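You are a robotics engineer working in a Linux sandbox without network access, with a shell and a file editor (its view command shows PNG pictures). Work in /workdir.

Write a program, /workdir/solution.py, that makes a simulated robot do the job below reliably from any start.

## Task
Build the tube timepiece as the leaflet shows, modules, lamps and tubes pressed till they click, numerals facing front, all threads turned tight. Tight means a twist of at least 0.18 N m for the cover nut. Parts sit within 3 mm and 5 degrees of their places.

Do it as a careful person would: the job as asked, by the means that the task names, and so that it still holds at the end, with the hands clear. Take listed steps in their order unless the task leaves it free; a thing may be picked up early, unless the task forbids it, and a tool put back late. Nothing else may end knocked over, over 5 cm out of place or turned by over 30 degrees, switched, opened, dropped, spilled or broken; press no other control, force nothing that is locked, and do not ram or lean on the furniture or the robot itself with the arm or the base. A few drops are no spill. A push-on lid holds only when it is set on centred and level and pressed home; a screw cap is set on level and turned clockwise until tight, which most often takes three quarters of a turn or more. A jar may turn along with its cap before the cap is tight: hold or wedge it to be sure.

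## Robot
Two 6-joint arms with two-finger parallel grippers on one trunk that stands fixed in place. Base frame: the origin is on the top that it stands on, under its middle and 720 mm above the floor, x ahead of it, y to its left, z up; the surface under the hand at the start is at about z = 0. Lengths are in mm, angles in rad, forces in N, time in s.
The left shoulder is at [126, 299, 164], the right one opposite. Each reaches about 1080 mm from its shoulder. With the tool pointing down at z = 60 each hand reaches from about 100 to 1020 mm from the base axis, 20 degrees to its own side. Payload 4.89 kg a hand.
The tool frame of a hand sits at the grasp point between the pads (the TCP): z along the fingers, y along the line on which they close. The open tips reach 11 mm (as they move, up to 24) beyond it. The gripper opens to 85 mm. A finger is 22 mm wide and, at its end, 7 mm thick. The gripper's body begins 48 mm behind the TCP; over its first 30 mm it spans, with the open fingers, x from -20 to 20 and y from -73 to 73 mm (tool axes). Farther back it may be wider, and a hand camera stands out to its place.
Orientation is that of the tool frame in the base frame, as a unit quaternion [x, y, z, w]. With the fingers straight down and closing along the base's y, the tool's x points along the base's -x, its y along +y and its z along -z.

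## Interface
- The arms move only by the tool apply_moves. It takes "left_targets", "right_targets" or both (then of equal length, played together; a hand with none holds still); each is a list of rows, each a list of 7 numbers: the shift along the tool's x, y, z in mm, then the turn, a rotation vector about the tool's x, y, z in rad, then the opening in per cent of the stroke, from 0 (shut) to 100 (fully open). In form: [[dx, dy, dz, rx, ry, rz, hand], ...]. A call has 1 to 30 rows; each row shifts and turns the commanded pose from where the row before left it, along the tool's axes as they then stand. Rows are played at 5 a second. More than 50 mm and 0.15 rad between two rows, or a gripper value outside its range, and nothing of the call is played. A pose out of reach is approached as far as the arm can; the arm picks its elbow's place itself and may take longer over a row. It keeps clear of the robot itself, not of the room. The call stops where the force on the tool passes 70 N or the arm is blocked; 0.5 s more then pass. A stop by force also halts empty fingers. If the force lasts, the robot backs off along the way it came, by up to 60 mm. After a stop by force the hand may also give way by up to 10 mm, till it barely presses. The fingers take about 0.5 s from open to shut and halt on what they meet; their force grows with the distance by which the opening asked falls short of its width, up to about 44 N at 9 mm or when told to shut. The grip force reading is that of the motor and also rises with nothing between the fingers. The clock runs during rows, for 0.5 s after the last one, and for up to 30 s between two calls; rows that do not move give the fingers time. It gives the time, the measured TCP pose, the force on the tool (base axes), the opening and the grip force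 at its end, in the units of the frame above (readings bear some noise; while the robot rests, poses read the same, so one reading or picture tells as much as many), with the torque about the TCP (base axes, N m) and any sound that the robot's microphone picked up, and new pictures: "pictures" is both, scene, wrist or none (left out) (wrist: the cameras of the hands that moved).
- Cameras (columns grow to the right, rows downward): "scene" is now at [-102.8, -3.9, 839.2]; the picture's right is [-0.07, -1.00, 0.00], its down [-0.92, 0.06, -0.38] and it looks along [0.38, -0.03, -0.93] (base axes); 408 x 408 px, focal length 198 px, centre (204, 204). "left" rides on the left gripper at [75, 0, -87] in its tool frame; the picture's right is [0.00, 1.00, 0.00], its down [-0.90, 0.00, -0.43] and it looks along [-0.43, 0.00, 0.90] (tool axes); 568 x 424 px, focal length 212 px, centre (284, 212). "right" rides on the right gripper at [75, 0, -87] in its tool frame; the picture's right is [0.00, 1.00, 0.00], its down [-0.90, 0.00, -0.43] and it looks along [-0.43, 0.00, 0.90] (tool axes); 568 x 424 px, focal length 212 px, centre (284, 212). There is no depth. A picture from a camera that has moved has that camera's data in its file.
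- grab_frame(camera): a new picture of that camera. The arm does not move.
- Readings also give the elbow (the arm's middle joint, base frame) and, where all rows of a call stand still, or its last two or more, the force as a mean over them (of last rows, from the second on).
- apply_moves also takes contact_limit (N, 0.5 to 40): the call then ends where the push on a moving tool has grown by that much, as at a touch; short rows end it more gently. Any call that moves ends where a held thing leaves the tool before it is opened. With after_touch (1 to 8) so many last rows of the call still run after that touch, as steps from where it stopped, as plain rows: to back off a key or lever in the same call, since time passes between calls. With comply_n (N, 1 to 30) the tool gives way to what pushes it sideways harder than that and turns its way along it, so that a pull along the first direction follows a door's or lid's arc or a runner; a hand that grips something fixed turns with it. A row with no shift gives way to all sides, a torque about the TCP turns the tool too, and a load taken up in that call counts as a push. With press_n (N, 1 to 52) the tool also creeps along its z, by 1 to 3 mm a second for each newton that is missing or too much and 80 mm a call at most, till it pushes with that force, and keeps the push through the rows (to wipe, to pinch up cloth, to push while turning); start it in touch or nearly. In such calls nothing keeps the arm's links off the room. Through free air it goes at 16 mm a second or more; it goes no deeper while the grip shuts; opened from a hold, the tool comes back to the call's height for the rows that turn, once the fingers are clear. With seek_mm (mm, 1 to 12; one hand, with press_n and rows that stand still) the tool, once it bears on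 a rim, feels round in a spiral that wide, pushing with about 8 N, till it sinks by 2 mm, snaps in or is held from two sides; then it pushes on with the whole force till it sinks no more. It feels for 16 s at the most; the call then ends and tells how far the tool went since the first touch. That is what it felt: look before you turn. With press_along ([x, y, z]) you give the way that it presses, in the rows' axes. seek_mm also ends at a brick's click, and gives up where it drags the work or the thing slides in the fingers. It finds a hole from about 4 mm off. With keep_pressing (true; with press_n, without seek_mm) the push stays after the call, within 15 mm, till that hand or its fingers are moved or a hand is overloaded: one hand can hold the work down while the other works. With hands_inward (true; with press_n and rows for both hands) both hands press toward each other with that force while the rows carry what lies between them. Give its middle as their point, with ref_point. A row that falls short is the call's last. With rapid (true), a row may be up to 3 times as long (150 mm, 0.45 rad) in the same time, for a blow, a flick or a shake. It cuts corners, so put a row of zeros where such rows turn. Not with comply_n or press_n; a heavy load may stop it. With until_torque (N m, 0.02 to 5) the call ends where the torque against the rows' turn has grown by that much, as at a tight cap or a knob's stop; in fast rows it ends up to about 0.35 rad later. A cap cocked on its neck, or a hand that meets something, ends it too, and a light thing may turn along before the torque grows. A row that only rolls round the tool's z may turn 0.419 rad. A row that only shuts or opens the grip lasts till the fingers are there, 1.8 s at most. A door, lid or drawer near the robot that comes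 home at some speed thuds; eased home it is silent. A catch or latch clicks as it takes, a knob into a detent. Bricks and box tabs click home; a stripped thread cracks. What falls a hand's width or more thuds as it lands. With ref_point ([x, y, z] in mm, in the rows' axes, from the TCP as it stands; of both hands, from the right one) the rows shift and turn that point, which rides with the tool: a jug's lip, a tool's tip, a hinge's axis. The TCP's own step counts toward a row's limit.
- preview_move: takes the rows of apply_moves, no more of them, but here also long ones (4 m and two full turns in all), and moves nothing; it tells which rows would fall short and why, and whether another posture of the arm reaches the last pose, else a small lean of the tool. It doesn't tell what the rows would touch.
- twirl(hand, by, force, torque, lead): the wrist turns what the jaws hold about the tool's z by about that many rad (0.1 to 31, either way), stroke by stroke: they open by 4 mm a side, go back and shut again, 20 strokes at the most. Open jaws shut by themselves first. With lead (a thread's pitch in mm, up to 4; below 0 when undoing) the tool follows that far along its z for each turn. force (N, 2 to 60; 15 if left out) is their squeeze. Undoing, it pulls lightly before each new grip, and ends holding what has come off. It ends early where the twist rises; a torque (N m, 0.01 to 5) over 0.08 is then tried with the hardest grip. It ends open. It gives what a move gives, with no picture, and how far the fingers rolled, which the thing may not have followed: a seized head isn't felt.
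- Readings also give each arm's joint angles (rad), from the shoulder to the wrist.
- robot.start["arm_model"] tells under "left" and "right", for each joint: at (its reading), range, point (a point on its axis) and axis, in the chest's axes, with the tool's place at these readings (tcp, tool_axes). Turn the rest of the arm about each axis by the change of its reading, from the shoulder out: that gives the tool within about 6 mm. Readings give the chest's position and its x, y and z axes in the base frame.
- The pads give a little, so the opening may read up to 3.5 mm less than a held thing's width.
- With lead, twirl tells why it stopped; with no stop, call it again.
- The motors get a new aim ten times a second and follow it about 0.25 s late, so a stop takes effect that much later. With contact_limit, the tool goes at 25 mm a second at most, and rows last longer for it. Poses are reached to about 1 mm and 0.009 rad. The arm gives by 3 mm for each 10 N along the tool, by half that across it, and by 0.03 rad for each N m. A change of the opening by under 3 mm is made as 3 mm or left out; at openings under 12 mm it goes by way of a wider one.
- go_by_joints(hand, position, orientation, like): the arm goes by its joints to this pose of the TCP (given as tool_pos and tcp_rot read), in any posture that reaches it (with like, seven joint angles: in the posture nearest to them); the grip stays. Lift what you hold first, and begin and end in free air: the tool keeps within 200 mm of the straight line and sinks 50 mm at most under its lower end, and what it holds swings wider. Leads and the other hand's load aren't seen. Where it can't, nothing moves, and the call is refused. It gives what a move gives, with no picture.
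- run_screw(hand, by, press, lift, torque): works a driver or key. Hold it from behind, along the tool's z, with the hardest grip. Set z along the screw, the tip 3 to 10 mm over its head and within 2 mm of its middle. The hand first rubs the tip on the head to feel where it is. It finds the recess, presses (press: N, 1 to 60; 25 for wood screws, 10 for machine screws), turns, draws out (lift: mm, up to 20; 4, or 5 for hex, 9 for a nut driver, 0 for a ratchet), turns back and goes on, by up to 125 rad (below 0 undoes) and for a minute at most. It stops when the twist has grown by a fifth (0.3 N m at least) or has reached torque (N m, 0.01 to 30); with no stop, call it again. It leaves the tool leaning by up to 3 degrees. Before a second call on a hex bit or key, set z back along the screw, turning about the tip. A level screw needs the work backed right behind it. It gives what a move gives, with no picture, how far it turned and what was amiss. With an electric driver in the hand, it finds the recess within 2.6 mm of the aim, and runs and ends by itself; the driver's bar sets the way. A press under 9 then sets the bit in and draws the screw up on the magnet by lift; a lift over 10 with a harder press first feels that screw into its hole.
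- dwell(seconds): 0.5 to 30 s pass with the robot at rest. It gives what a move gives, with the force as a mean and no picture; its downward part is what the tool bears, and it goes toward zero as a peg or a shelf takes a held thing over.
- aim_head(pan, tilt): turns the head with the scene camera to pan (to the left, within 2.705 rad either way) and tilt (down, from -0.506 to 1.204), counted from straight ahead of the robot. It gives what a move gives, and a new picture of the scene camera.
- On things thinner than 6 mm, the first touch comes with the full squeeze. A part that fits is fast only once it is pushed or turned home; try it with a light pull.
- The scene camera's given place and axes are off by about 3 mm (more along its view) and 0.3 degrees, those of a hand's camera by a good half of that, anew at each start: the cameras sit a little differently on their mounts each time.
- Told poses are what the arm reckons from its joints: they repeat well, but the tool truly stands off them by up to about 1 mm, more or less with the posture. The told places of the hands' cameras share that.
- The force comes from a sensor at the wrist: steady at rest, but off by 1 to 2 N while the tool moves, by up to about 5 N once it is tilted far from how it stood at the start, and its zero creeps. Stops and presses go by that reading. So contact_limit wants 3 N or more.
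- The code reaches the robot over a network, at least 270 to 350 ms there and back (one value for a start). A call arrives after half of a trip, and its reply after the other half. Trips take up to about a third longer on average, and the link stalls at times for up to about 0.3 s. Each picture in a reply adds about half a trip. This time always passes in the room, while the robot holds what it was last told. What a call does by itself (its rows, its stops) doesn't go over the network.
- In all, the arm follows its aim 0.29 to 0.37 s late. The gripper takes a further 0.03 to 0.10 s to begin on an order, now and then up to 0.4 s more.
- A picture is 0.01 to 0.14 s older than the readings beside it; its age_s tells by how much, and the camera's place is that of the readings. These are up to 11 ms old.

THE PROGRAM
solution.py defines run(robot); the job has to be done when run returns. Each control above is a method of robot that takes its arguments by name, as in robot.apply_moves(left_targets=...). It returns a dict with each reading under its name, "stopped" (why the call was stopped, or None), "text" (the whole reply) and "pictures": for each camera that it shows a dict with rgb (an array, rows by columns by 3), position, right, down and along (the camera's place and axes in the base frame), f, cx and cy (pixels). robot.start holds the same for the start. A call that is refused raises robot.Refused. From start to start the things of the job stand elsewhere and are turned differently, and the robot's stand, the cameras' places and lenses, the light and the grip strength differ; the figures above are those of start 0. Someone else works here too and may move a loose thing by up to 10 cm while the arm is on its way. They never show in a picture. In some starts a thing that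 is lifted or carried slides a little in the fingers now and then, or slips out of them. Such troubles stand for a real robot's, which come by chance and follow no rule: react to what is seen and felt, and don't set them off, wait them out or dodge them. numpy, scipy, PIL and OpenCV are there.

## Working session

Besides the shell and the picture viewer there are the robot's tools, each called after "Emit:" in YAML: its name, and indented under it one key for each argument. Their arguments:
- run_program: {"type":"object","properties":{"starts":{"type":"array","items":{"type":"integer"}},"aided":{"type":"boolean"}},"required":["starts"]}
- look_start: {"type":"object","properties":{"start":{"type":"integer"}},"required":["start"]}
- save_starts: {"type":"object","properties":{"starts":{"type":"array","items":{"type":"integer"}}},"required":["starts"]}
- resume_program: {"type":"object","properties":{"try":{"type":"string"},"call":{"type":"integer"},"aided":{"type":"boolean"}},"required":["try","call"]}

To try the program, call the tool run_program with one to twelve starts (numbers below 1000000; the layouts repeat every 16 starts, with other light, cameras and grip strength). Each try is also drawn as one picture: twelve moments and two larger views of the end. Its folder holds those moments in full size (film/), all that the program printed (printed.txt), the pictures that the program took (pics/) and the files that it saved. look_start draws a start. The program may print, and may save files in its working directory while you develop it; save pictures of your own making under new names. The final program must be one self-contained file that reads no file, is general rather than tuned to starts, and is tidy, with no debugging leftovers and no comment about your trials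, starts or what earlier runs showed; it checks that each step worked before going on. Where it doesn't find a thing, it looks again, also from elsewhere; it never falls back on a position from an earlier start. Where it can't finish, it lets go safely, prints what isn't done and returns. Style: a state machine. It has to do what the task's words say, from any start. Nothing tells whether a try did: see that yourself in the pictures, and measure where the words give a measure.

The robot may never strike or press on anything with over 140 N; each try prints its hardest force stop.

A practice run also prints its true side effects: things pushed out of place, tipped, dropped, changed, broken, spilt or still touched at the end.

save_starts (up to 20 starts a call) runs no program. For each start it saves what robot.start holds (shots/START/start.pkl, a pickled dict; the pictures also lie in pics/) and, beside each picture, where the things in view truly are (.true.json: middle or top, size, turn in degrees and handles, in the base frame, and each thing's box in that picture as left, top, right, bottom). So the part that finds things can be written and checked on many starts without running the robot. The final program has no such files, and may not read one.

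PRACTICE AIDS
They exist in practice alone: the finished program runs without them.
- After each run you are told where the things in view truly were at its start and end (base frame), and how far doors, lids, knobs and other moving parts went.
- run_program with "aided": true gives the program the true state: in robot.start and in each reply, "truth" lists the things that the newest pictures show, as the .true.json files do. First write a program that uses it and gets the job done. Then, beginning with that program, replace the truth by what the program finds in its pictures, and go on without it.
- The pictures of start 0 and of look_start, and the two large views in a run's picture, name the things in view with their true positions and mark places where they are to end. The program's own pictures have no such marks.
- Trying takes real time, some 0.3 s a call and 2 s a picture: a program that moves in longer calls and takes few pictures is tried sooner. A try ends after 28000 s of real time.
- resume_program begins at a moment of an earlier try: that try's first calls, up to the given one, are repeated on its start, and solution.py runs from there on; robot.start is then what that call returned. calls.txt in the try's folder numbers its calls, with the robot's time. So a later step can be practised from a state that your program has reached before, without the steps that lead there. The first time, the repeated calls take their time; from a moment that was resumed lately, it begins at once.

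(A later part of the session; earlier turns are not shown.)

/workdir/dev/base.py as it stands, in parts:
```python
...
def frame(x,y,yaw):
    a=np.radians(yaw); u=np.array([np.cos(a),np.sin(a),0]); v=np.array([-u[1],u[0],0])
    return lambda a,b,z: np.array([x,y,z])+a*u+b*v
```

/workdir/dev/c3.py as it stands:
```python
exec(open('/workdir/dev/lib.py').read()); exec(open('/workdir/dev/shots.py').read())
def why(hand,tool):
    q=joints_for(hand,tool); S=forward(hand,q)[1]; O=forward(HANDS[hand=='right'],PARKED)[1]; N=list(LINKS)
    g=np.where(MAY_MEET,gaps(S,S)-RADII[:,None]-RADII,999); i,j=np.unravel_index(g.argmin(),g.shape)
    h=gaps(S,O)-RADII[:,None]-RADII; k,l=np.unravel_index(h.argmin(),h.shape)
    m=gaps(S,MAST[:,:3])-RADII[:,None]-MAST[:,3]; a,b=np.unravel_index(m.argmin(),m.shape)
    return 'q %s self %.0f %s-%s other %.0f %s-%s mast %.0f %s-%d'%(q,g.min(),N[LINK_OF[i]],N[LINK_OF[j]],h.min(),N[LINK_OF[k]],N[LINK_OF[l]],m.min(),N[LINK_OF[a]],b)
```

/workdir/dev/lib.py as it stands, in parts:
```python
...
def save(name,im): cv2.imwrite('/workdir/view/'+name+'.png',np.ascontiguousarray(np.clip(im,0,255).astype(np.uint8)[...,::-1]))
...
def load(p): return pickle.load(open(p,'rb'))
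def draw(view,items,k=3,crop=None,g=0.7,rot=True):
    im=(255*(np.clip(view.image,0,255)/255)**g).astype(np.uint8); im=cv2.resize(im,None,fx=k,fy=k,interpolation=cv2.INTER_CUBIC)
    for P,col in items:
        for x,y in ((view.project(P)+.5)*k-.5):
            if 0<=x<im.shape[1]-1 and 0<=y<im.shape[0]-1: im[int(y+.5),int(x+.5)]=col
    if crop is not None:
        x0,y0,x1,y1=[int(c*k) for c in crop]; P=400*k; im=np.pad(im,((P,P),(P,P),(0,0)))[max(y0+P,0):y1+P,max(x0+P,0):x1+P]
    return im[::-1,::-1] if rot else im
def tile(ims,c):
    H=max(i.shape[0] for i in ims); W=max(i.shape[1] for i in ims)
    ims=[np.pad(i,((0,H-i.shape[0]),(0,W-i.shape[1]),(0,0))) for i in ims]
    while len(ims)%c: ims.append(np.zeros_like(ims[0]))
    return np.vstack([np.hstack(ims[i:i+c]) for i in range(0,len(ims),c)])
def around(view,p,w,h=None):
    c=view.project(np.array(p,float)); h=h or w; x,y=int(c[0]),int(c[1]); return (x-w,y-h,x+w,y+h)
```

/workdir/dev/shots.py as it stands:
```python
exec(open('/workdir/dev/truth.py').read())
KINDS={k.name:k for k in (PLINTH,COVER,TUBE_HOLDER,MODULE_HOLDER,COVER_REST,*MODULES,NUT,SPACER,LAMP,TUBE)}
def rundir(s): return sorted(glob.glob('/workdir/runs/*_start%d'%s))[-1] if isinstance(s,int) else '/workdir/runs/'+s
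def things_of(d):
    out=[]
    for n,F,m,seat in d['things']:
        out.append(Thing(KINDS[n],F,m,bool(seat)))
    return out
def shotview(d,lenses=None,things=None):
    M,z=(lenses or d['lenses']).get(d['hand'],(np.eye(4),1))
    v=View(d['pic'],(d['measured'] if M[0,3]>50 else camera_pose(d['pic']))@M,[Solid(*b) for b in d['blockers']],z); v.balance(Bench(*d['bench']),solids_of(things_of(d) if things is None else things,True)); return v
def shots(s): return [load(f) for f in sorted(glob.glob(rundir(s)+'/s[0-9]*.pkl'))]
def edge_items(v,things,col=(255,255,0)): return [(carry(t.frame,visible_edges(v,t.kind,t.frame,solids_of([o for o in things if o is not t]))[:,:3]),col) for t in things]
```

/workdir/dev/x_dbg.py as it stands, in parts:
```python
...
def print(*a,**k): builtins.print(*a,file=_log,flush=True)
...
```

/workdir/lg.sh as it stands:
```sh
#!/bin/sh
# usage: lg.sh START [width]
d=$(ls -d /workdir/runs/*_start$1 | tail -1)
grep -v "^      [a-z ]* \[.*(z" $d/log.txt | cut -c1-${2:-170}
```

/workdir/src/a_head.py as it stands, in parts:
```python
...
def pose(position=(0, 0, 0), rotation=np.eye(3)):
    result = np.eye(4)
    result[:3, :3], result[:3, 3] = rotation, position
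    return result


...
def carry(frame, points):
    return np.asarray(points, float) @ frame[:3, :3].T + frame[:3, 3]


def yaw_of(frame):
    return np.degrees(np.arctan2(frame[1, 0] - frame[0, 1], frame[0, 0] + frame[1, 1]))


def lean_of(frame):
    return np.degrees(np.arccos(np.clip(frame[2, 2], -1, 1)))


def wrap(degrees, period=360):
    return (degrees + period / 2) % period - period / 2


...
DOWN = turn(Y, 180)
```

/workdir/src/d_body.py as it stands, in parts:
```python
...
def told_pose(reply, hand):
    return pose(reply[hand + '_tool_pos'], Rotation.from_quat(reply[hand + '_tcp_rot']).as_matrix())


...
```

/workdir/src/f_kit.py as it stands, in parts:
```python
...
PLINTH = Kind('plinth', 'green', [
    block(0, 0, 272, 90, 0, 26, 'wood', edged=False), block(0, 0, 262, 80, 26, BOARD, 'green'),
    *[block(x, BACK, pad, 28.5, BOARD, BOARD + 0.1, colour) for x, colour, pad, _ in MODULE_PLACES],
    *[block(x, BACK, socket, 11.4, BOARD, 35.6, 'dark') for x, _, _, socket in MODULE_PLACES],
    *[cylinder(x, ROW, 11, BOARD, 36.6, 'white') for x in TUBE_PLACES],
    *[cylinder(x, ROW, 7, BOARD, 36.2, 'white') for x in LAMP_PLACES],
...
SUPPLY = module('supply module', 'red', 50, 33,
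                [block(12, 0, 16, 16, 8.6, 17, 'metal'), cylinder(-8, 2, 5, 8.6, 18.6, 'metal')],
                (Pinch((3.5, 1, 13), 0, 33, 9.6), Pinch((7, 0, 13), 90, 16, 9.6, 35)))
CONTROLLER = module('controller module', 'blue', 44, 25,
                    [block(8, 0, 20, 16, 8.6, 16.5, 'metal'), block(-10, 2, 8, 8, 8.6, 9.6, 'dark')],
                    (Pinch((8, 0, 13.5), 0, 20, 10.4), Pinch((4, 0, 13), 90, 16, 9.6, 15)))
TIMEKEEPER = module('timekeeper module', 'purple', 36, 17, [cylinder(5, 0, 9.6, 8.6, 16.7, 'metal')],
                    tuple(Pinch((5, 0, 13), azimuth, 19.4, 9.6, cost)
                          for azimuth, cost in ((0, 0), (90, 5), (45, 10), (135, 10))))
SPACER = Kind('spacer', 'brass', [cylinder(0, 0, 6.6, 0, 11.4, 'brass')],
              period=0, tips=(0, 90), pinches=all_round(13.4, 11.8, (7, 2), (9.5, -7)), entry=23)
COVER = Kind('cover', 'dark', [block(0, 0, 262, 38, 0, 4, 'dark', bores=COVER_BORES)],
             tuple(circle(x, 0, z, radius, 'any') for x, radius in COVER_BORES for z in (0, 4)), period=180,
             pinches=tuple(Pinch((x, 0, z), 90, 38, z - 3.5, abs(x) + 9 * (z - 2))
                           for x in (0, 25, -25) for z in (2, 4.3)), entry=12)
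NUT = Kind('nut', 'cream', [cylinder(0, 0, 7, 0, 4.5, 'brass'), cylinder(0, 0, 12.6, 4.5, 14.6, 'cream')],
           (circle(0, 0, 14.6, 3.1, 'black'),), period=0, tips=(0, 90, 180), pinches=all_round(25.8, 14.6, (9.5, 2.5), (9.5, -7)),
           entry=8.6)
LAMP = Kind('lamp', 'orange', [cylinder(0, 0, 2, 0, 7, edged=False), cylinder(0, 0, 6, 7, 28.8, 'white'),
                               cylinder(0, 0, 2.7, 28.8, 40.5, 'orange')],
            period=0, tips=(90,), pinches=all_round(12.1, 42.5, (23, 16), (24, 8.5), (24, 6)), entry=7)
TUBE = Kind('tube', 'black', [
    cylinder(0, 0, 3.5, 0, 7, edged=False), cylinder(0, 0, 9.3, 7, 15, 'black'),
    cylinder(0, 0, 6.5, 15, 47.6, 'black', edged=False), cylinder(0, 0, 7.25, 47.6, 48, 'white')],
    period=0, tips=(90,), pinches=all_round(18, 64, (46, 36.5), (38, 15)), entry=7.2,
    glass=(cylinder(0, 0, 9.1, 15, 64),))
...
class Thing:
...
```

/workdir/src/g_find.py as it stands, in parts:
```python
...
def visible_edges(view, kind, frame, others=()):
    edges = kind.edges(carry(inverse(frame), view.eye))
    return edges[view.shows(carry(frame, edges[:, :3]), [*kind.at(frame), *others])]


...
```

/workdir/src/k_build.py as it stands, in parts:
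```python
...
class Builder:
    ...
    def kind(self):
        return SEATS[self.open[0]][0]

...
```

```bash
cd /workdir && ./lg.sh 28 150 | sed -n 155,172p; cat > dev/v1.py <<'E'
exec(open('/workdir/dev/c3.py').read())
ims=[]
for s,n in ((28,None),(29,77),(29,82),(26,None)):
    S=shots('045_start%d'%s)
    if s==28: n=[i for i,d in enumerate(S) if d['load'] and d['things'][d['load']][0]=='nut'][0]
    if s==26:
        import re as R
        L=open(rundir('045_start26')+'/log.txt').read().split('bring: the tube does not show')[0]
        n=int(R.findall(r'shot (\d+)',L)[-1])
    d=S[n]; v=shotview(d); th=things_of(d); t=th[d['load']]; F=d['measured']@d['taken']
    ims.append(draw(v,[(carry(F,visible_edges(v,t.kind,F)[:,:3]),(255,255,0))],4,around(v,carry(F,t.kind.middle),60,75)))
    print(s,n)
save('a',tile(ims,4))
E
python3 dev/v1.py
```

```text
      check 0.75 z -1.0
[check] t 511.0 call 283 cpu 0.3 
   shot 49 right t 518.6 [ 237. -389.   70.] yaw -165 lean 13
      lag [ 0.1  3.9 -3.4] 0.342425756039156 82
      off [ 0.3  3.8 -3. ] 0.32269890285363906
   shot 50 left t 556.0 [ 241. -413.   84.] yaw -45 lean 0
[locate] t 556.0 call 298 cpu 2.2 nut [ 220.29 -393.01    0.  ] y0 t0 m0.80
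[plan] t 556.0 call 298 cpu 1.0 left seat 6 cost 22 lean 0/0 open 39
   shot 51 left t 567.9 [ 220. -393.   82.] yaw 165 lean 0
      hover 0.8768253317612853 [ 0.25 -0.29  0.  ] 0.0
      weight 0.5
[take] t 577.2 call 309 cpu 0.0 
   shot 52 left t 591.1 [118. 127. 126.] yaw 110 lean 0
      TRUE cover nut off(tool) [  0.1   0.1 -39.4] dyaw 135 tilt 1/0
      load 0.06 [ 0.67 -0.41  0.04] [-0. -0.  0.] gap 25.5
bring: the nut does not show in the fingers
[recover] t 596.0 call 316 cpu 0.0 
   shot 53 left t 600.1 [118. 127. 126.] yaw 110 lean 0
28 52
29 77
29 82
26 89
```

View /workdir/view/a.png

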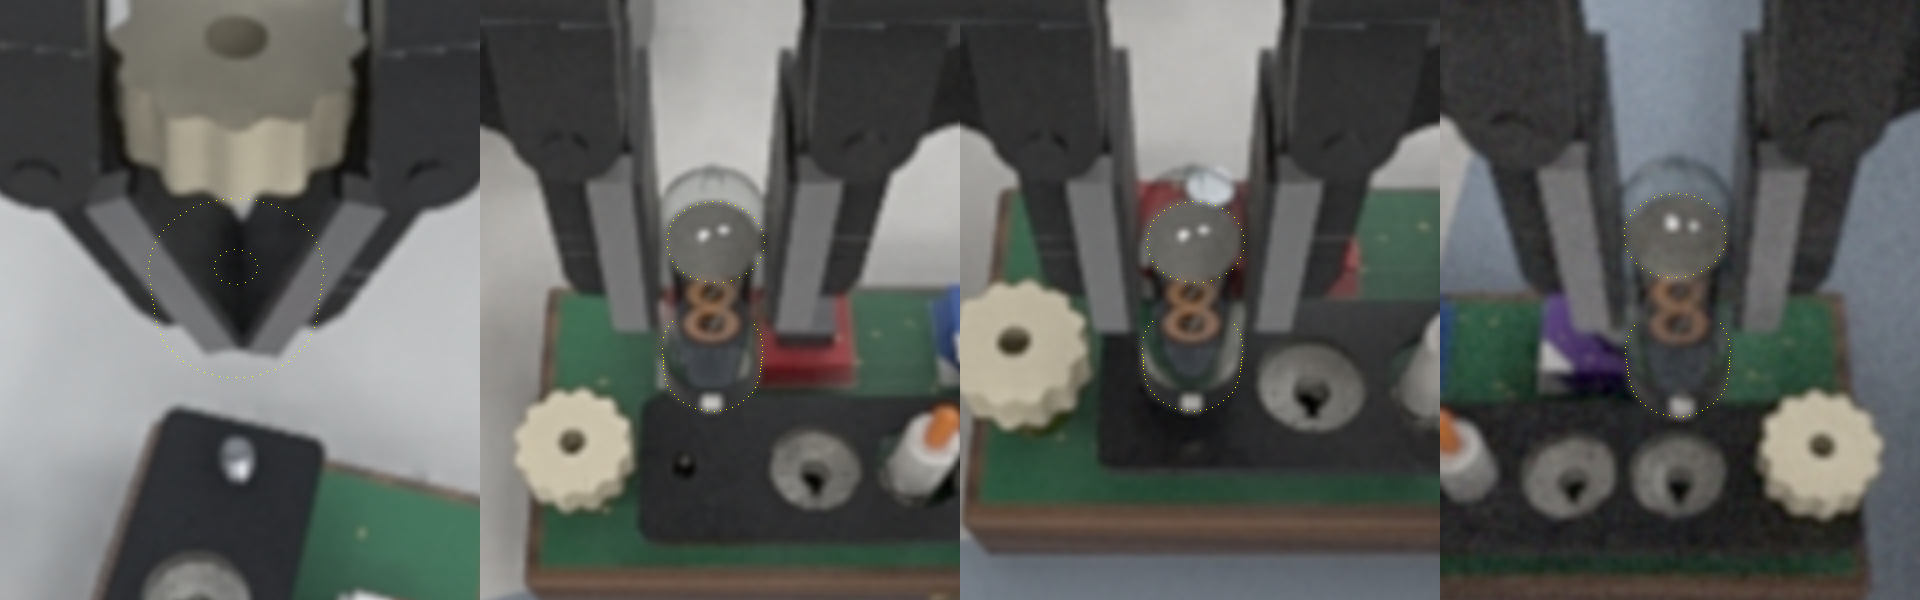

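```bash
cd /workdir && cat > dev/v2.py <<'E'
exec(open('/workdir/dev/c3.py').read())
f=open(rundir('045_start28')+'/raw.pkl','rb'); R=[]
try:
    while 1: R.append(pickle.load(f))
except EOFError: pass
for c,n,k,r in R:
    if 305<=c<=316 and 'left_tool_pos' in r:
        T=told_pose(r,'left'); rows=k.get('left_targets',[])
        print(c,n,len(rows),T[:3,3],'lean %.0f'%lean_of(T@DOWN),r['left_finger_gap'],r['left_gripper_force'],r['stopped'])
        if len(rows)>10:
            A=P.copy(); out=[]
            for row in rows:
                A=A@pose(row[:3],Rotation.from_rotvec(row[3:6]).as_matrix()); out.append('%.0f/%.0f'%(A[2,3],lean_of(A@DOWN)))
            print('   ',' '.join(out))
    if 'left_tool_pos' in r: P=told_pose(r,'left')
E
python3 dev/v2.py; ./lg.sh 30 150 | grep -B12 -A3 "plinth does not" | head -40;  ./lg.sh 24 200 | head -30
```

```text
305 go_by_joints 0 [ 221.  -393.1   50.9] lean 0 38.4 0.1 None
306 apply_moves 6 [ 220.9 -393.2   26.9] lean 0 38.4 0.1 None
307 apply_moves 1 [ 220.8 -393.3   27.1] lean 0 26.4 53.3 None
308 apply_moves 3 [ 220.7 -393.4   35.8] lean 0 26.4 52.8 None
309 apply_moves 2 [ 220.8 -393.    81.8] lean 0 26.4 53.0 None
311 apply_moves 30 [188.3 -29.3 111.9] lean 0 25.5 42.3 None
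    83/0 84/0 85/0 86/0 87/0 88/0 89/0 90/0 91/0 92/0 93/0 94/0 95/0 96/0 97/0 98/0 99/0 100/0 101/0 102/0 103/0 104/0 105/0 106/0 107/0 109/0 110/0 111/0 112/0 113/0
312 apply_moves 14 [118.1 127.3 124.8] lean 0 25.5 41.6 None
    113/0 114/0 115/0 116/0 117/0 119/0 120/0 121/0 122/0 123/0 124/0 125/0 126/0 126/0
313 go_by_joints 0 [118.1 127.  125.4] lean 0 25.5 42.0 None
314 apply_moves 1 [118.1 127.  125.4] lean 0 25.5 42.3 None
315 apply_moves 12 [118.2 127.5 171.6] lean 0 25.5 42.0 None
    129/0 133/0 137/0 140/0 144/0 148/0 152/0 155/0 159/0 163/0 167/0 170/0
316 go_by_joints 0 [118.  127.4 170.7] lean 0 25.5 41.8 None
   shot 63 left t 734.2 [255. -83.  84.] yaw 86 lean 0
      TRUE cover nut off(tool) [0.1 0.  0. ] dyaw -35 tilt 0/0
      load 0.59 [ 0.19  0.1  -0.13] [-0.  -0.2  0. ] gap 26.0
      miss 0.36 [193.98  20.19  -0.13] -49.71
      peck 0 touch 8.1 height 6.8 [-0.6 -0.8  6. ] [] [-1.94 -0.68]
   shot 64 left t 745.4 [257. -83.  82.] yaw 86 lean 0
      TRUE cover nut off(tool) [0.1 0.2 1.3] dyaw -33 tilt 0/0
      load 0.65 [1.73 0.02 0.18] [-0. -0.  0.] gap 25.5
      miss 2.05 [190.68  19.28  -0.84] -48.84
   shot 65 left t 749.1 [256. -81.  82.] yaw 86 lean 0
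      TRUE cover nut off(tool) [0.1 0.2 1.3] dyaw -33 tilt 0/0
      load 0.65 [1.76 0.05 0.23] [-0.  0.  0.] gap 25.5
align: the plinth does not show
[recover] t 754.5 call 411 cpu 0.0 
   shot 66 left t 758.5 [256. -81. 123.] yaw 86 lean 0
      TRUE cover nut off(tool) [-0.2 -0.   1.7] dyaw -33 tilt 0/0
      load 0.65 [1.67 0.02 0.39] [-0.   0.1  0. ] gap 25.5
   shot 67 left t 763.6 [255. -82.  82.] yaw 86 lean 0
      TRUE cover nut off(tool) [-0.2 -0.2  1.9] dyaw -33 tilt 0/0
      load 0.66 [ 1.9  -0.    0.16] [-0. -0.  0.] gap 25.5
      miss 0.58 [191.07  19.09   0.97] -49.16
   shot 68 left t 767.4 [255. -82.  84.] yaw 86 lean 0
      TRUE cover nut off(tool) [-0.3 -0.1  1.5] dyaw -33 tilt 0/0
      load 0.62 [1.88 0.06 0.16] [-0.  0.  0.] gap 25.5
      miss 276.04 [144.33  84.96  -1.33] 127.35
   shot 69 left t 777.4 [ 86. 190. 123.] yaw -98 lean 0
      TRUE cover nut off(tool) [ 0.3 -0.4  2.1] dyaw -33 tilt 0/0
      load 0.46 [1.59 0.05 0.31] [-0.  0.  0.] gap 25.5
bring: the plinth does not show
[recover] t 782.6 call 427 cpu 0.0 
   shot 70 left t 786.6 [ 86. 190. 123.] yaw -98 lean 0
      TRUE cover nut off(tool) [ 0.3 -0.4  2. ] dyaw -33 tilt 0/0
      load 0.46 [1.56 0.06 0.33] [-0.  0. -0.] gap 25.5
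bring: the plinth does not show
[recover] t 791.8 call 433 cpu 0.0 
   shot 71 left t 795.8 [ 86. 190. 123.] yaw -98 lean 0
      TRUE cover nut off(tool) [ 0.2 -0.1  1.6] dyaw -33 tilt 0/0
      load 0.52 [1.54 0.03 0.28] [-0.  0. -0.] gap 25.5
bring: the plinth does not show
[recover] t 801.0 call 439 cpu 0.0 
[prepare] t 11.8 call 8 cpu 0.6 
   shot 0 left t 37.8 [127.  23. 233.] yaw -150 lean 2
   shot 1 left t 44.2 [169. -32. 120.] yaw 135 lean 3
   shot 2 left t 53.0 [121. 100. 120.] yaw -60 lean 3
   shot 3 left t 59.3 [109.  25. 123.] yaw 15 lean 8
left lens [-0.59 -1.13 -1.05] [ 0.1  -0.   -0.11] 0.9994 0.86 [142.16  33.  ] 101.51
   shot 4 left t 66.5 [238. 314. 235.] yaw 15 lean 2
   shot 5 left t 72.5 [238.  54. 235.] yaw 15 lean 2
   shot 6 right t 97.8 [125.  43. 233.] yaw 150 lean 2
   shot 7 right t 103.0 [182. -44. 113.] yaw 135 lean 15
   shot 8 right t 111.0 [110.  83. 120.] yaw 0 lean 3
   shot 9 right t 116.6 [119.   8. 123.] yaw 45 lean 8
right lens [ 1.74  1.75 -1.25] [-0.14 -0.1   0.25] 1.0018 0.75 [142.04  33.2 ] 101.18
   shot 10 right t 123.1 [ 234. -200.  235.] yaw 45 lean 2
   shot 11 right t 128.5 [ 269. -425.  227.] yaw 45 lean 14
[survey] t 128.5 call 61 cpu 14.3 plinth [142.  33.   0.] y101 t0 m0.55; tube hol [313. 299.  -0.] y-85 t0 m0.00; cover [331.  11.  12.] y93 t0 m0.64; cover re [331.  11.   0.] y93 t0 m0.00; tube [281
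   shot 12 right t 142.7 [ 351. -487.   81.] yaw 45 lean 1
   shot 13 right t 149.3 [ 351. -482.   81.] yaw -45 lean 1
      level 0.60 free 0.77 lean 12
[locate] t 149.3 call 69 cpu 1.6 supply module [ 354.52 -481.13    2.75] y-70 t12 m0.77
[plan] t 149.3 call 69 cpu 0.1 
[plan_detour] t 149.3 call 69 cpu 0.4 
plan_detour: no way to take the supply module
[recover] t 156.0 call 71 cpu 0.0 
   shot 14 right t 160.4 [ 352. -481.   76.] yaw -30 lean 1
   shot 15 right t 166.7 [ 343. -495.   74.] yaw 45 lean 13
      level 0.57 free 0.82 lean 12
[locate] t 166.7 call 79 cpu 1.5 supply module [ 354.25 -480.91    3.13] y-70 t12 m0.82
[plan] t 166.7 call 79 cpu 0.1 
[plan_detour] t 166.7 call 79 cpu 0.4 
```

```bash
cd /workdir && cat > dev/v1.py <<'E'
exec(open('/workdir/dev/c3.py').read())
S=shots('045_start30'); ims=[]
P=things_of(S[63])
for n in (63,65,68,69):
    d=S[n]; v=shotview(d); th=[t for t in P if t.seated or t.kind is PLINTH]
    ims.append(draw(v,edge_items(v,th)[:1],2,(84,0,484,300)))
save('a',tile(ims,2))
E
python3 dev/v1.py
```

```text
(no output)
```

View /workdir/view/a.png

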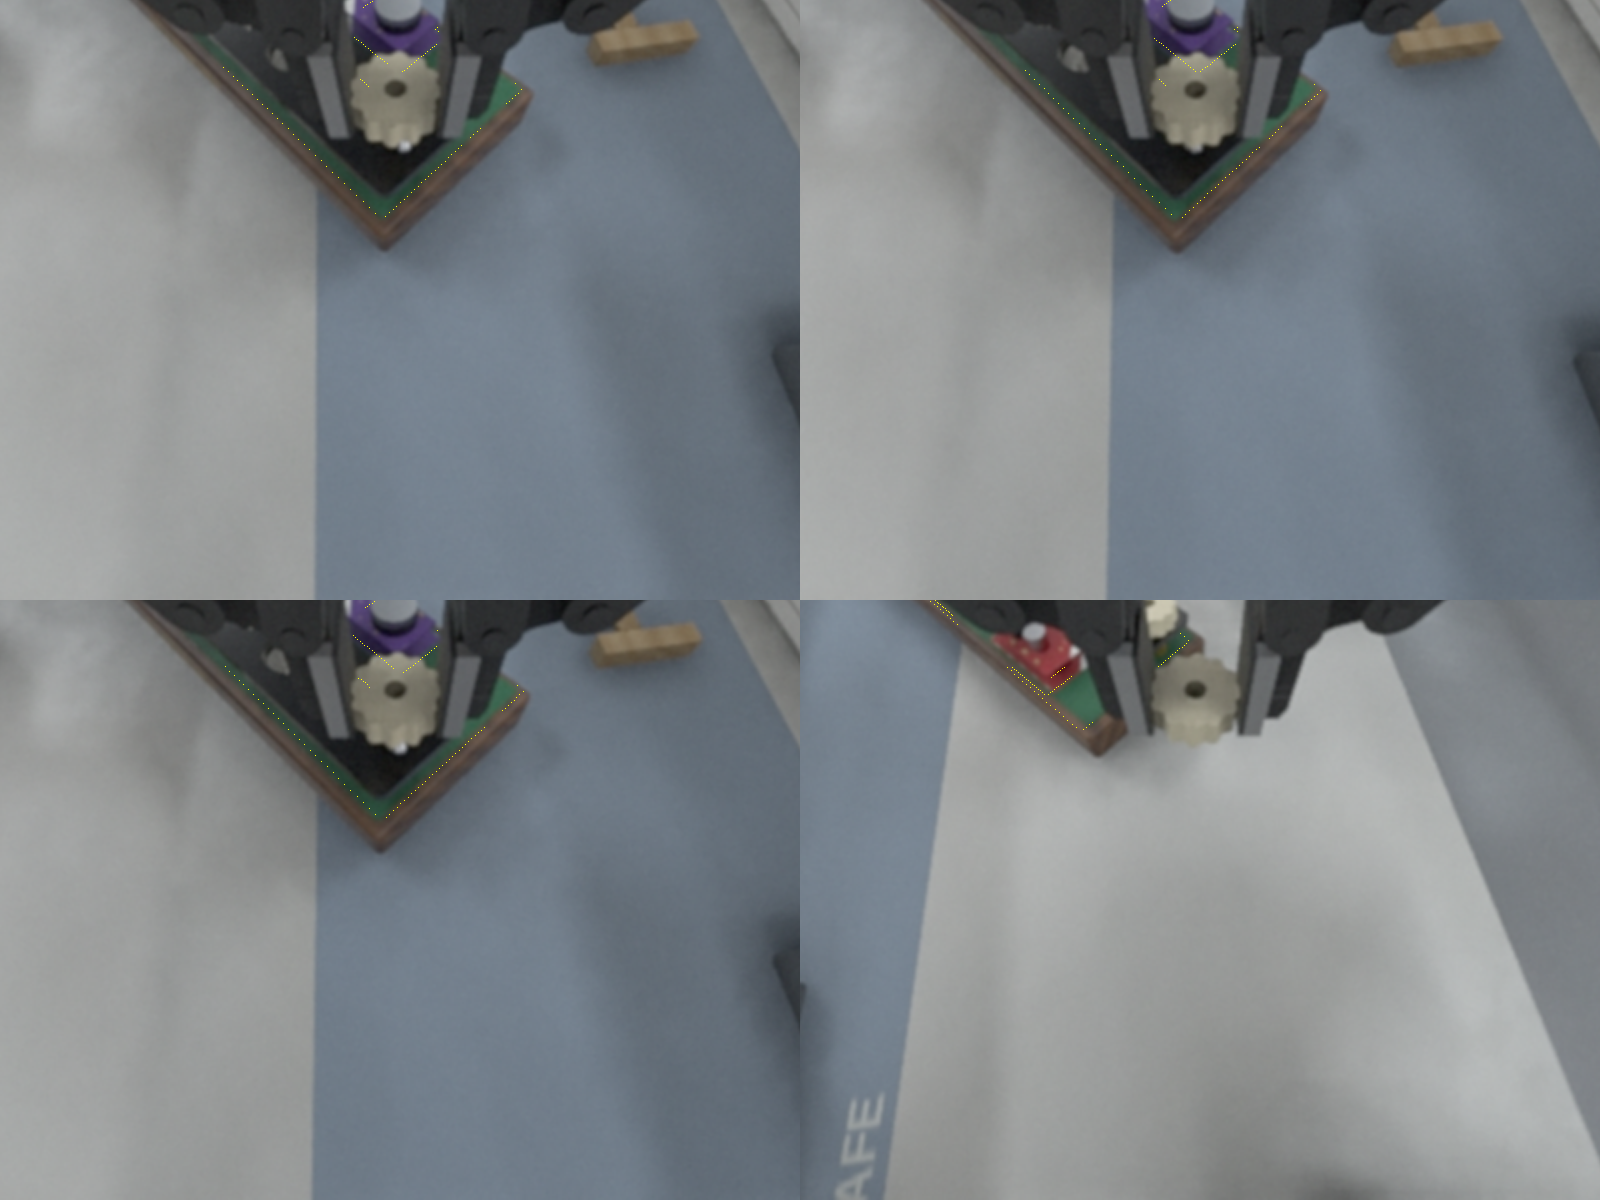

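```bash
cd /workdir && cat dev/truth.py | cut -c1-250; cat > dev/h1.py <<'E'
exec(open('/workdir/dev/c3.py').read())
NAMES={SUPPLY:'supply module',CONTROLLER:'controller module',TIMEKEEPER:'timekeeper module',SPACER:'cover spacer',COVER:'clock cover',NUT:'cover nut',LAMP:'dot lamp',TUBE:'digit tube'}
def cases(pattern='04[05]_*'):
    for r in sorted(glob.glob('/workdir/runs/'+pattern)):
        for f in sorted(glob.glob(r+'/s[0-9]*.pkl')):
            d=load(f)
            if d['load'] and d['truth'] and d.get('taken') is not None:
                kind=KINDS[d['things'][d['load']][0]]; F=d['measured']@d['taken']; mid=carry(F,kind.middle)
                T=sorted([t for t in d['truth'] if t['name']==NAMES[kind]],key=lambda t:np.linalg.norm(t['centre']-mid))
                yield os.path.basename(r)+'/'+f[-7:-4],d,kind,F,(T[0] if T else None)
if __name__=='__main__' and len(sys.argv)>1:
    last=None;n=0
    for name,d,kind,F,t in cases():
        n+=1
        if t is None: print(name,kind.name,'none'); continue
        off=(t['centre']-carry(F,kind.middle))@d['measured'][:3,:3]; dy=wrap(t['yaw']-yaw_of(F),kind.period or 360)*(kind.period>0); dt=t['tilt']-lean_of(F)
        if np.abs(off).max()>2.2 or abs(dy)>3 or abs(dt)>3:
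            key=(name[:-4],kind.name,np.round(off/3).tolist(),round(dy/4))
            if key!=last: print(name,kind.name[:8],off.round(1),'yaw %.0f tilt %.0f'%(dy,dt),'lean %.0f gap %.1f'%(lean_of(d['measured']@DOWN),d['gap']))
            last=key
    print(n)
E
python3 dev/h1.py 1 | head -70
```

```text
exec(open('/workdir/dev/d1.py').read().split("if __name__=='__main__':\n  for")[0])
KIND={v:k for k,v in NAMES.items()}
BENCH={0:(440,470),1:(438,424),2:(438,676),3:(440,520),4:(438,470),5:(438,470),6:(390,474),7:(438,472),8:(385,424),9:(440,472),10:(390,922),11:(438,470),12:(440,472),13:(440,472),14:(440,472),15:(390,422)}
def true_things(s,L=None):
    L=L or layout(s); out=[]; H=holder_from(L); out.append(Thing(TUBE_HOLDER,H))
    for t in L:
        k=KIND.get(t['name'])
        if not k: continue
        x,y,z=t['centre']
        if k is PLINTH: F=upright(x,y,0,t['yaw'])
        elif t['tilt'] and k is LAMP: F=upright(x,y,0,t['yaw'])@k.lying(90)
        elif t['tilt'] and k is TIMEKEEPER: F=upright(x,y,0,t['yaw'])@k.lying(36)
        elif t['tilt']: F=upright(x,y,z,t['yaw'])@turn(Y,12)@pose(-k.middle)
        else: F=upright(x,y,{COVER:12,TUBE:7,LAMP:7}.get(k,7 if k in MODULES and z>14 else 0),t['yaw'])
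        out.append(Thing(k,F))
        if k is COVER: out.append(Thing(COVER_REST,upright(x,y,0,t['yaw'])))
    M=[t for t in out if t.kind in MODULES and abs(t.frame[2,3]-7)<.01]
    m=M[0]; out.append(Thing(MODULE_HOLDER,shifted(m.frame@pose(({SUPPLY:-72,CONTROLLER:5,TIMEKEEPER:82}[m.kind],0,0)),-7*Z)))
    if s==2: out.append(Thing(LAMP,H@pose((75,26,7))))
    if s==10: out.append(Thing(NUT,upright(330,520,0)))
    return out
040_start16/068 nut [ 0.4 -0.   2.2] yaw 0 tilt -0 lean 0 gap 25.9
040_start16/071 nut [4.3 0.8 0.9] yaw 0 tilt 7 lean 0 gap 25.6
040_start16/073 nut [4.2 0.4 2.3] yaw 0 tilt -0 lean 0 gap 25.6
040_start16/078 nut [4.6 0.1 2.8] yaw 0 tilt -0 lean 0 gap 25.6
040_start16/079 nut [4.3 0.4 2.6] yaw 0 tilt -0 lean 0 gap 25.6
040_start16/082 nut [ 4.1  0.7 -0.1] yaw 0 tilt -0 lean 0 gap 25.6
040_start18/070 lamp [ 65.3 -37.8  52.5] yaw 0 tilt -0 lean 0 gap 11.9
040_start18/071 lamp [ 65.2 -37.4   9.1] yaw 0 tilt -0 lean 0 gap 11.9
040_start20/029 timekeep [-0.1  0.5 -2.2] yaw 1 tilt 1 lean 1 gap 19.6
040_start20/059 nut [-0.9  0.2  2.5] yaw -0 tilt 1 lean 0 gap 25.9
040_start23/071 nut [ 3.4 -0.1  1.9] yaw 0 tilt -0 lean 0 gap 25.2
040_start23/075 nut [3.7 0.6 1.1] yaw 0 tilt 3 lean 0 gap 25.2
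040_start23/077 nut [4.1 0.1 2. ] yaw 0 tilt -0 lean 0 gap 25.2
040_start23/080 nut [ 4.8  0.4 -1.1] yaw 0 tilt -0 lean 0 gap 25.2
040_start27/015 supply m [-2.2  0.2 -1.6] yaw -1 tilt 0 lean 1 gap 32.9
040_start27/055 cover [-0.9 -0.1  2.9] yaw 0 tilt -0 lean 1 gap 38.1
040_start27/063 nut [0.1 0.1 2.4] yaw -0 tilt -0 lean 0 gap 26.2
040_start30/015 supply m [-3.3 -0.6 -1.6] yaw -0 tilt 0 lean 1 gap 32.8
040_start30/063 nut [0.3 0.2 2.2] yaw -0 tilt 1 lean 0 gap 25.5
040_start30/073 nut [1.9 0.1 3.6] yaw -0 tilt -0 lean 0 gap 25.5
040_start30/081 lamp [  54.9 -265.9   77.5] yaw -0 tilt -0 lean 0 gap 12.0
040_start30/082 lamp [  55.2 -265.8   35.7] yaw -0 tilt -1 lean 1 gap 12.0
045_start18/073 lamp [64.9 36.3 52.5] yaw 0 tilt -1 lean 1 gap 11.9
045_start18/074 lamp [64.4 36.7 10. ] yaw 0 tilt 0 lean 0 gap 11.9
045_start18/094 tube [1.3 0.3 3.4] yaw -0 tilt -0 lean 11 gap 17.5
045_start18/095 tube [1.8 0.2 4.9] yaw -0 tilt 0 lean 11 gap 17.5
045_start18/098 tube [1.3 0.4 5.5] yaw -0 tilt -0 lean 11 gap 17.5
045_start18/099 tube [0.7 0.5 4.2] yaw -0 tilt -0 lean 11 gap 17.5
045_start18/102 tube [0.6 0.2 4.7] yaw -0 tilt -0 lean 11 gap 17.5
045_start18/103 tube [0.4 0.1 4.5] yaw -0 tilt -0 lean 11 gap 17.5
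045_start20/061 nut [-0.7  0.1  3.3] yaw -0 tilt 1 lean 0 gap 25.6
045_start20/063 nut [-1.5  0.   3.1] yaw -0 tilt 4 lean 0 gap 25.9
045_start20/067 nut [-1.3  0.   0.2] yaw -0 tilt 4 lean 0 gap 25.9
045_start22/060 nut [-0.5 -0.4  2.6] yaw 0 tilt -0 lean 0 gap 25.6
045_start22/110 tube [ 0.   0.1 -4.2] yaw -0 tilt -0 lean 0 gap 17.6
045_start26/074 nut [0.9 0.6 0.4] yaw -0 tilt 4 lean 0 gap 25.6
045_start28/015 supply m [-3.4 -0.  -0.9] yaw -0 tilt 0 lean 1 gap 32.7
045_start28/052 nut [  0.1   0.1 -39.4] yaw 0 tilt 1 lean 0 gap 25.5
045_start29/044 cover [-26.7  -0.5   0. ] yaw 0 tilt -0 lean 1 gap 38.1
045_start29/072 lamp [ 64.6 -37.5  51.8] yaw 0 tilt -0 lean 0 gap 12.1
045_start29/083 tube [ 0.2 -0.2 -3.6] yaw 0 tilt 0 lean 2 gap 18.0
045_start30/028 timekeep [-0.1 -0.2 -2.6] yaw -1 tilt 1 lean 1 gap 19.5
045_start30/122 tube [-0.4 -1.   2.4] yaw -0 tilt 0 lean 1 gap 17.2
045_start31/016 supply m [-2.5 -0.  -1.1] yaw 0 tilt -0 lean 0 gap 32.6
045_start31/018 supply m [-2.8  0.1 -1.7] yaw -1 tilt 1 lean 0 gap 32.6
045_start31/027 timekeep [ 0.1 -0.2  0.2] yaw 9 tilt 1 lean 1 gap 19.2
045_start31/039 timekeep [-0.2 -0.5 -1. ] yaw 10 tilt 1 lean 0 gap 19.2
045_start31/040 timekeep [ 0.5 -0.3 -1.1] yaw 10 tilt -1 lean 1 gap 19.2
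045_start31/041 timekeep [ 0.3  0.2 -0.9] yaw 10 tilt 1 lean 0 gap 19.2
045_start31/042 timekeep [ 0.3  0.5 -1.2] yaw 10 tilt 0 lean 1 gap 19.2
045_start31/043 timekeep [ 0.3 -0.4 -1.1] yaw 11 tilt 1 lean 1 gap 19.2
045_start31/059 timekeep [1.3 0.4 1. ] yaw 14 tilt 1 lean 0 gap 18.9
968
```

```bash
cd /workdir && ./lg.sh 29 150 | grep -A22 "locate.*cover" | head -40;  ./lg.sh 31 150 | grep -A12 "locate.*timek" | head -14
```

```text
[locate] t 499.1 call 254 cpu 1.7 cover [365.68  63.4   12.  ] y92 t0 m0.48
[plan] t 499.1 call 254 cpu 0.0 right seat 5 cost 4 lean 0/0 open 51
   shot 43 right t 507.8 [366.  63.  88.] yaw -88 lean 0
      hover 0.4648306197187061 [0.   5.51 0.  ] 0.10568361783928512
      weight 1.2
[take] t 517.7 call 265 cpu 0.0 
   shot 44 right t 526.2 [235. 103. 116.] yaw 76 lean 1
      TRUE clock cover off(tool) [-26.7  -0.5   0. ] dyaw -180 tilt 1/1
      load 0.43 [-0.13  0.45  1.06] [ 0.  -0.2  0.2] gap 38.1
   shot 45 right t 531.5 [235. 103.  79.] yaw 76 lean 2
      TRUE clock cover off(tool) [-27.   -0.1  -0.3] dyaw 180 tilt 1/1
      load 0.44 [-0.18  0.43  1.28] [ 0.  -0.4  0.3] gap 38.1
      miss 0.56 [215.23 107.47   0.05] 75.81
      peck 0 touch -0.0 height -0.0 [ 0.4 -0.1  2.2] [] [ 0.36 -0.18]
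      press 6 height -2.5 [0.1 0.1 4.2] []
   shot 46 right t 544.1 [236. 103. 115.] yaw 76 lean 2
      check 0.45 z -6.6
[check] t 544.1 call 279 cpu 0.3 
      lag [4.6 0.9 0.5] 0.3196116015019251 49
      off [4.8 1.2 0.6] 0.3196116015019251
   shot 47 left t 575.4 [ 199. -359.   70.] yaw -120 lean 13
   shot 48 left t 581.6 [ 209. -378.  102.] yaw 165 lean 1
[locate] t 581.6 call 293 cpu 2.8 nut [ 190.74 -372.39   -0.  ] y0 t0 m0.85
[locate] t 273.6 call 142 cpu 1.5 timekeeper module [ 340.94 -239.44    7.  ] y-98 t0 m0.83
[plan] t 273.6 call 142 cpu 0.0 right seat 2 cost 5 lean 0/0 open 32
   shot 26 right t 284.3 [ 340. -244.   96.] yaw -8 lean 0
      hover 0.8825971615429551 [-0.27 -0.21  0.  ] 0.07419581024980655
      weight -0.3
[take] t 293.4 call 153 cpu 0.0 
   shot 27 right t 298.1 [ 229. -136.  118.] yaw 16 lean 1
      TRUE timekeeper module off(tool) [ 0.1 -0.2  0.2] dyaw 9 tilt 2/1
      load 0.59 [ 0.12 -0.01  0.01] [ 0.   0.  -1.5] gap 19.2
   shot 28 right t 303.5 [ 229. -136.   75.] yaw 15 lean 1
      TRUE timekeeper module off(tool) [ 0.1 -0.   0.4] dyaw 8 tilt 2/1
      load 0.68 [ 0.08  0.04 -0.01] [ 0.  -0.  -0.9] gap 19.2
      miss 0.66 [185.02 -70.72   0.28] -73.80
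```

```bash
cd /workdir && grep -h "locate.*cover" -A9 runs/04[05]_*/log.txt | grep "locate.*cover\|hover\|load" | awk '/locate/{printf "\n%s ",$NF} /hover/{printf "hover %.2f ",$2} /load/{printf "load %s ",$2}'; echo; grep -h "^      check" runs/045_*/log.txt | awk '{printf "%s/%s ",$2,$4}'; cat > dev/v1.py <<'E'
exec(open('/workdir/dev/c3.py').read())
S=shots('045_start29'); ims=[]
P=[t for t in things_of(S[43]) if t.kind is COVER]
print([t.frame[:3,3] for t in things_of(S[41]) if t.kind is COVER])
for n in (41,42,43,44):
    d=S[n]; v=shotview(d)
    if n==44: P=[Thing(COVER,d['measured']@d['taken'])]
    ims.append(draw(v,edge_items(v,P),1.4))
save('a',tile(ims,2))
E
sed -i 's/im=cv2.resize(im,None,fx=k,fy=k,interpolation=cv2.INTER_CUBIC)/im=cv2.resize(im,None,fx=k,fy=k,interpolation=cv2.INTER_CUBIC)/' dev/lib.py; python3 dev/v1.py
```

```text
m0.70 hover 0.67 load 0.74 
m0.68 hover 0.67 load 0.75 
m0.71 hover 0.71 load 0.79 
m0.72 hover 0.69 load 0.75 
m0.75 hover 0.72 load 0.78 
m0.70 hover 0.68 load 0.79 
m0.75 hover 0.71 load 0.80 
m0.74 hover 0.68 
m0.62 
m0.49 
m0.56 
m0.45 
m0.61 
m0.72 hover 0.81 load 0.78 
m0.74 hover 0.74 load 0.71 
m0.59 
m0.75 hover 0.74 load 0.76 
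m0.68 hover 0.70 load 0.77 
m0.73 hover 0.74 load 0.78 
m0.77 hover 0.70 
m0.70 hover 0.68 load 0.69 
m0.79 hover 0.84 load 0.81 
m0.75 hover 0.74 load 0.70 
m0.48 hover 0.46 load 0.43 
m0.55 
m0.72 hover 0.71 load 0.76 
0.52/7.2 0.73/8.4 0.76/-0.4 0.80/0.5 0.78/0.2 0.64/7.5 0.68/8.9 0.80/-3.1 0.77/0.5 0.75/0.1 0.86/8.9 0.75/9.0 0.78/-0.5 0.77/0.8 0.75/0.4 0.76/6.8 0.83/0.4 0.70/-0.6 0.67/0.8 0.77/0.3 0.89/9.7 0.86/10.4 0.86/-0.2 0.76/0.3 0.80/0.2 0.70/5.3 0.64/6.5 0.75/-1.0 0.77/7.6 0.82/7.5 0.45/-6.6 0.64/1.2 0.78/-0.1 0.73/8.3 0.75/5.8 0.74/-0.7 0.59/1.3 0.64/0.8 [array([366.54,  43.81,  12.  ])]
```

View /workdir/view/a.png

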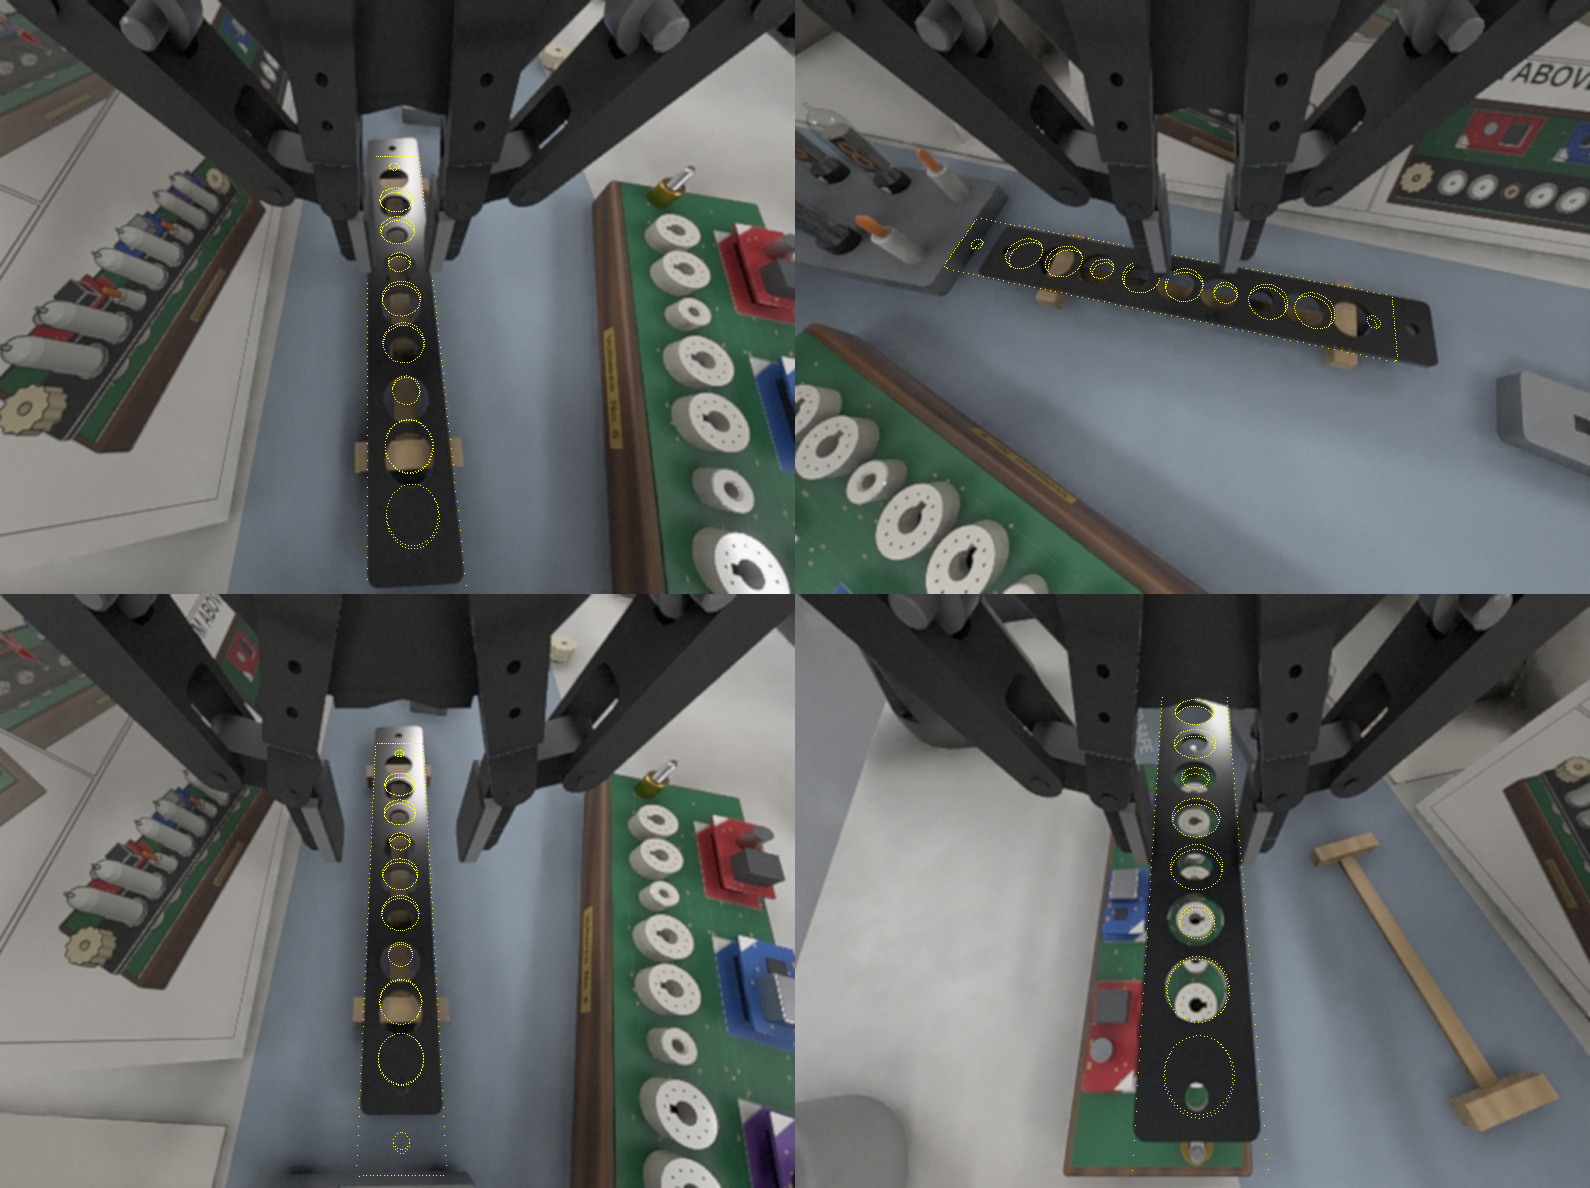

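```bash
cd /workdir && for f in runs/0[234]*/log.txt; do grep -B6 "^      ! .*\(left the\|leaves\|no longer\|slip\)" $f | grep "locate\|^      ! .*\(left the\|leaves\|no longer\|slip\)" | cut -c1-150 | sed "s|^|$(basename $(dirname $f)) |"; done | head -20; grep -h "^      !" runs/04[05]*/log.txt | sed 's/[0-9.]\+//g' | cut -c1-110 | sort | uniq -c | sort -rn | head; ls runs | cut -c1-3 | uniq -c | awk '{printf "%s:%s ",$2,$1}'
```

```text
040_start22 [locate] t 220.8 call 87 cpu 2.1 controller module [ 356.67 -255.09    7.  ] y-93 t0 m0.77
040_start22       ! apply_moves 97 stopped in row 10 (right hand): the held thing left the tool; the commanded pose is now the measured one []
040_start25 [locate] t 476.6 call 216 cpu 1.4 cover [401.6  19.4  12. ] y90 t0 m0.74
040_start25       ! apply_moves 226 stopped in row 16 (left hand): the held thing left the tool; the commanded pose is now the measured one []
040_start29 [locate] t 433.0 call 193 cpu 0.5 spacer [ 367.8  -449.15   -0.  ] y0 t0 m0.88
040_start29       ! apply_moves 206 stopped in row 6 (right hand): the held thing left the tool; the commanded pose is now the measured one []
    146       ! apply_moves  None ['snap']
     76       ! apply_moves  stopped in row  (right hand): the torque grew by the amount asked; the commanded pose is 
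     75       ! apply_moves  stopped in row  (left hand): the torque grew by the amount asked; the commanded pose is n
      2       ! apply_moves  stopped in row  (right hand): the held thing left the tool; the commanded pose is now the
      1       ! apply_moves  stopped in row  (left hand): the held thing left the tool; the commanded pose is now the 
      1       ! REFUSED preview_move  the rows must be a list of  to  entries
002:1 003:1 004:1 005:8 006:8 007:1 008:1 009:1 010:1 011:1 012:1 013:1 014:1 015:1 016:1 017:1 018:1 019:1 020:1 021:1 022:1 023:1 024:1 025:1 026:1 027:1 028:1 029:1 030:1 031:1 032:1 033:4 034:8 035:2 036:2 037:4 038:2 039:2 040:12 041:1 042:1 043:1 044:1 045:10 
```

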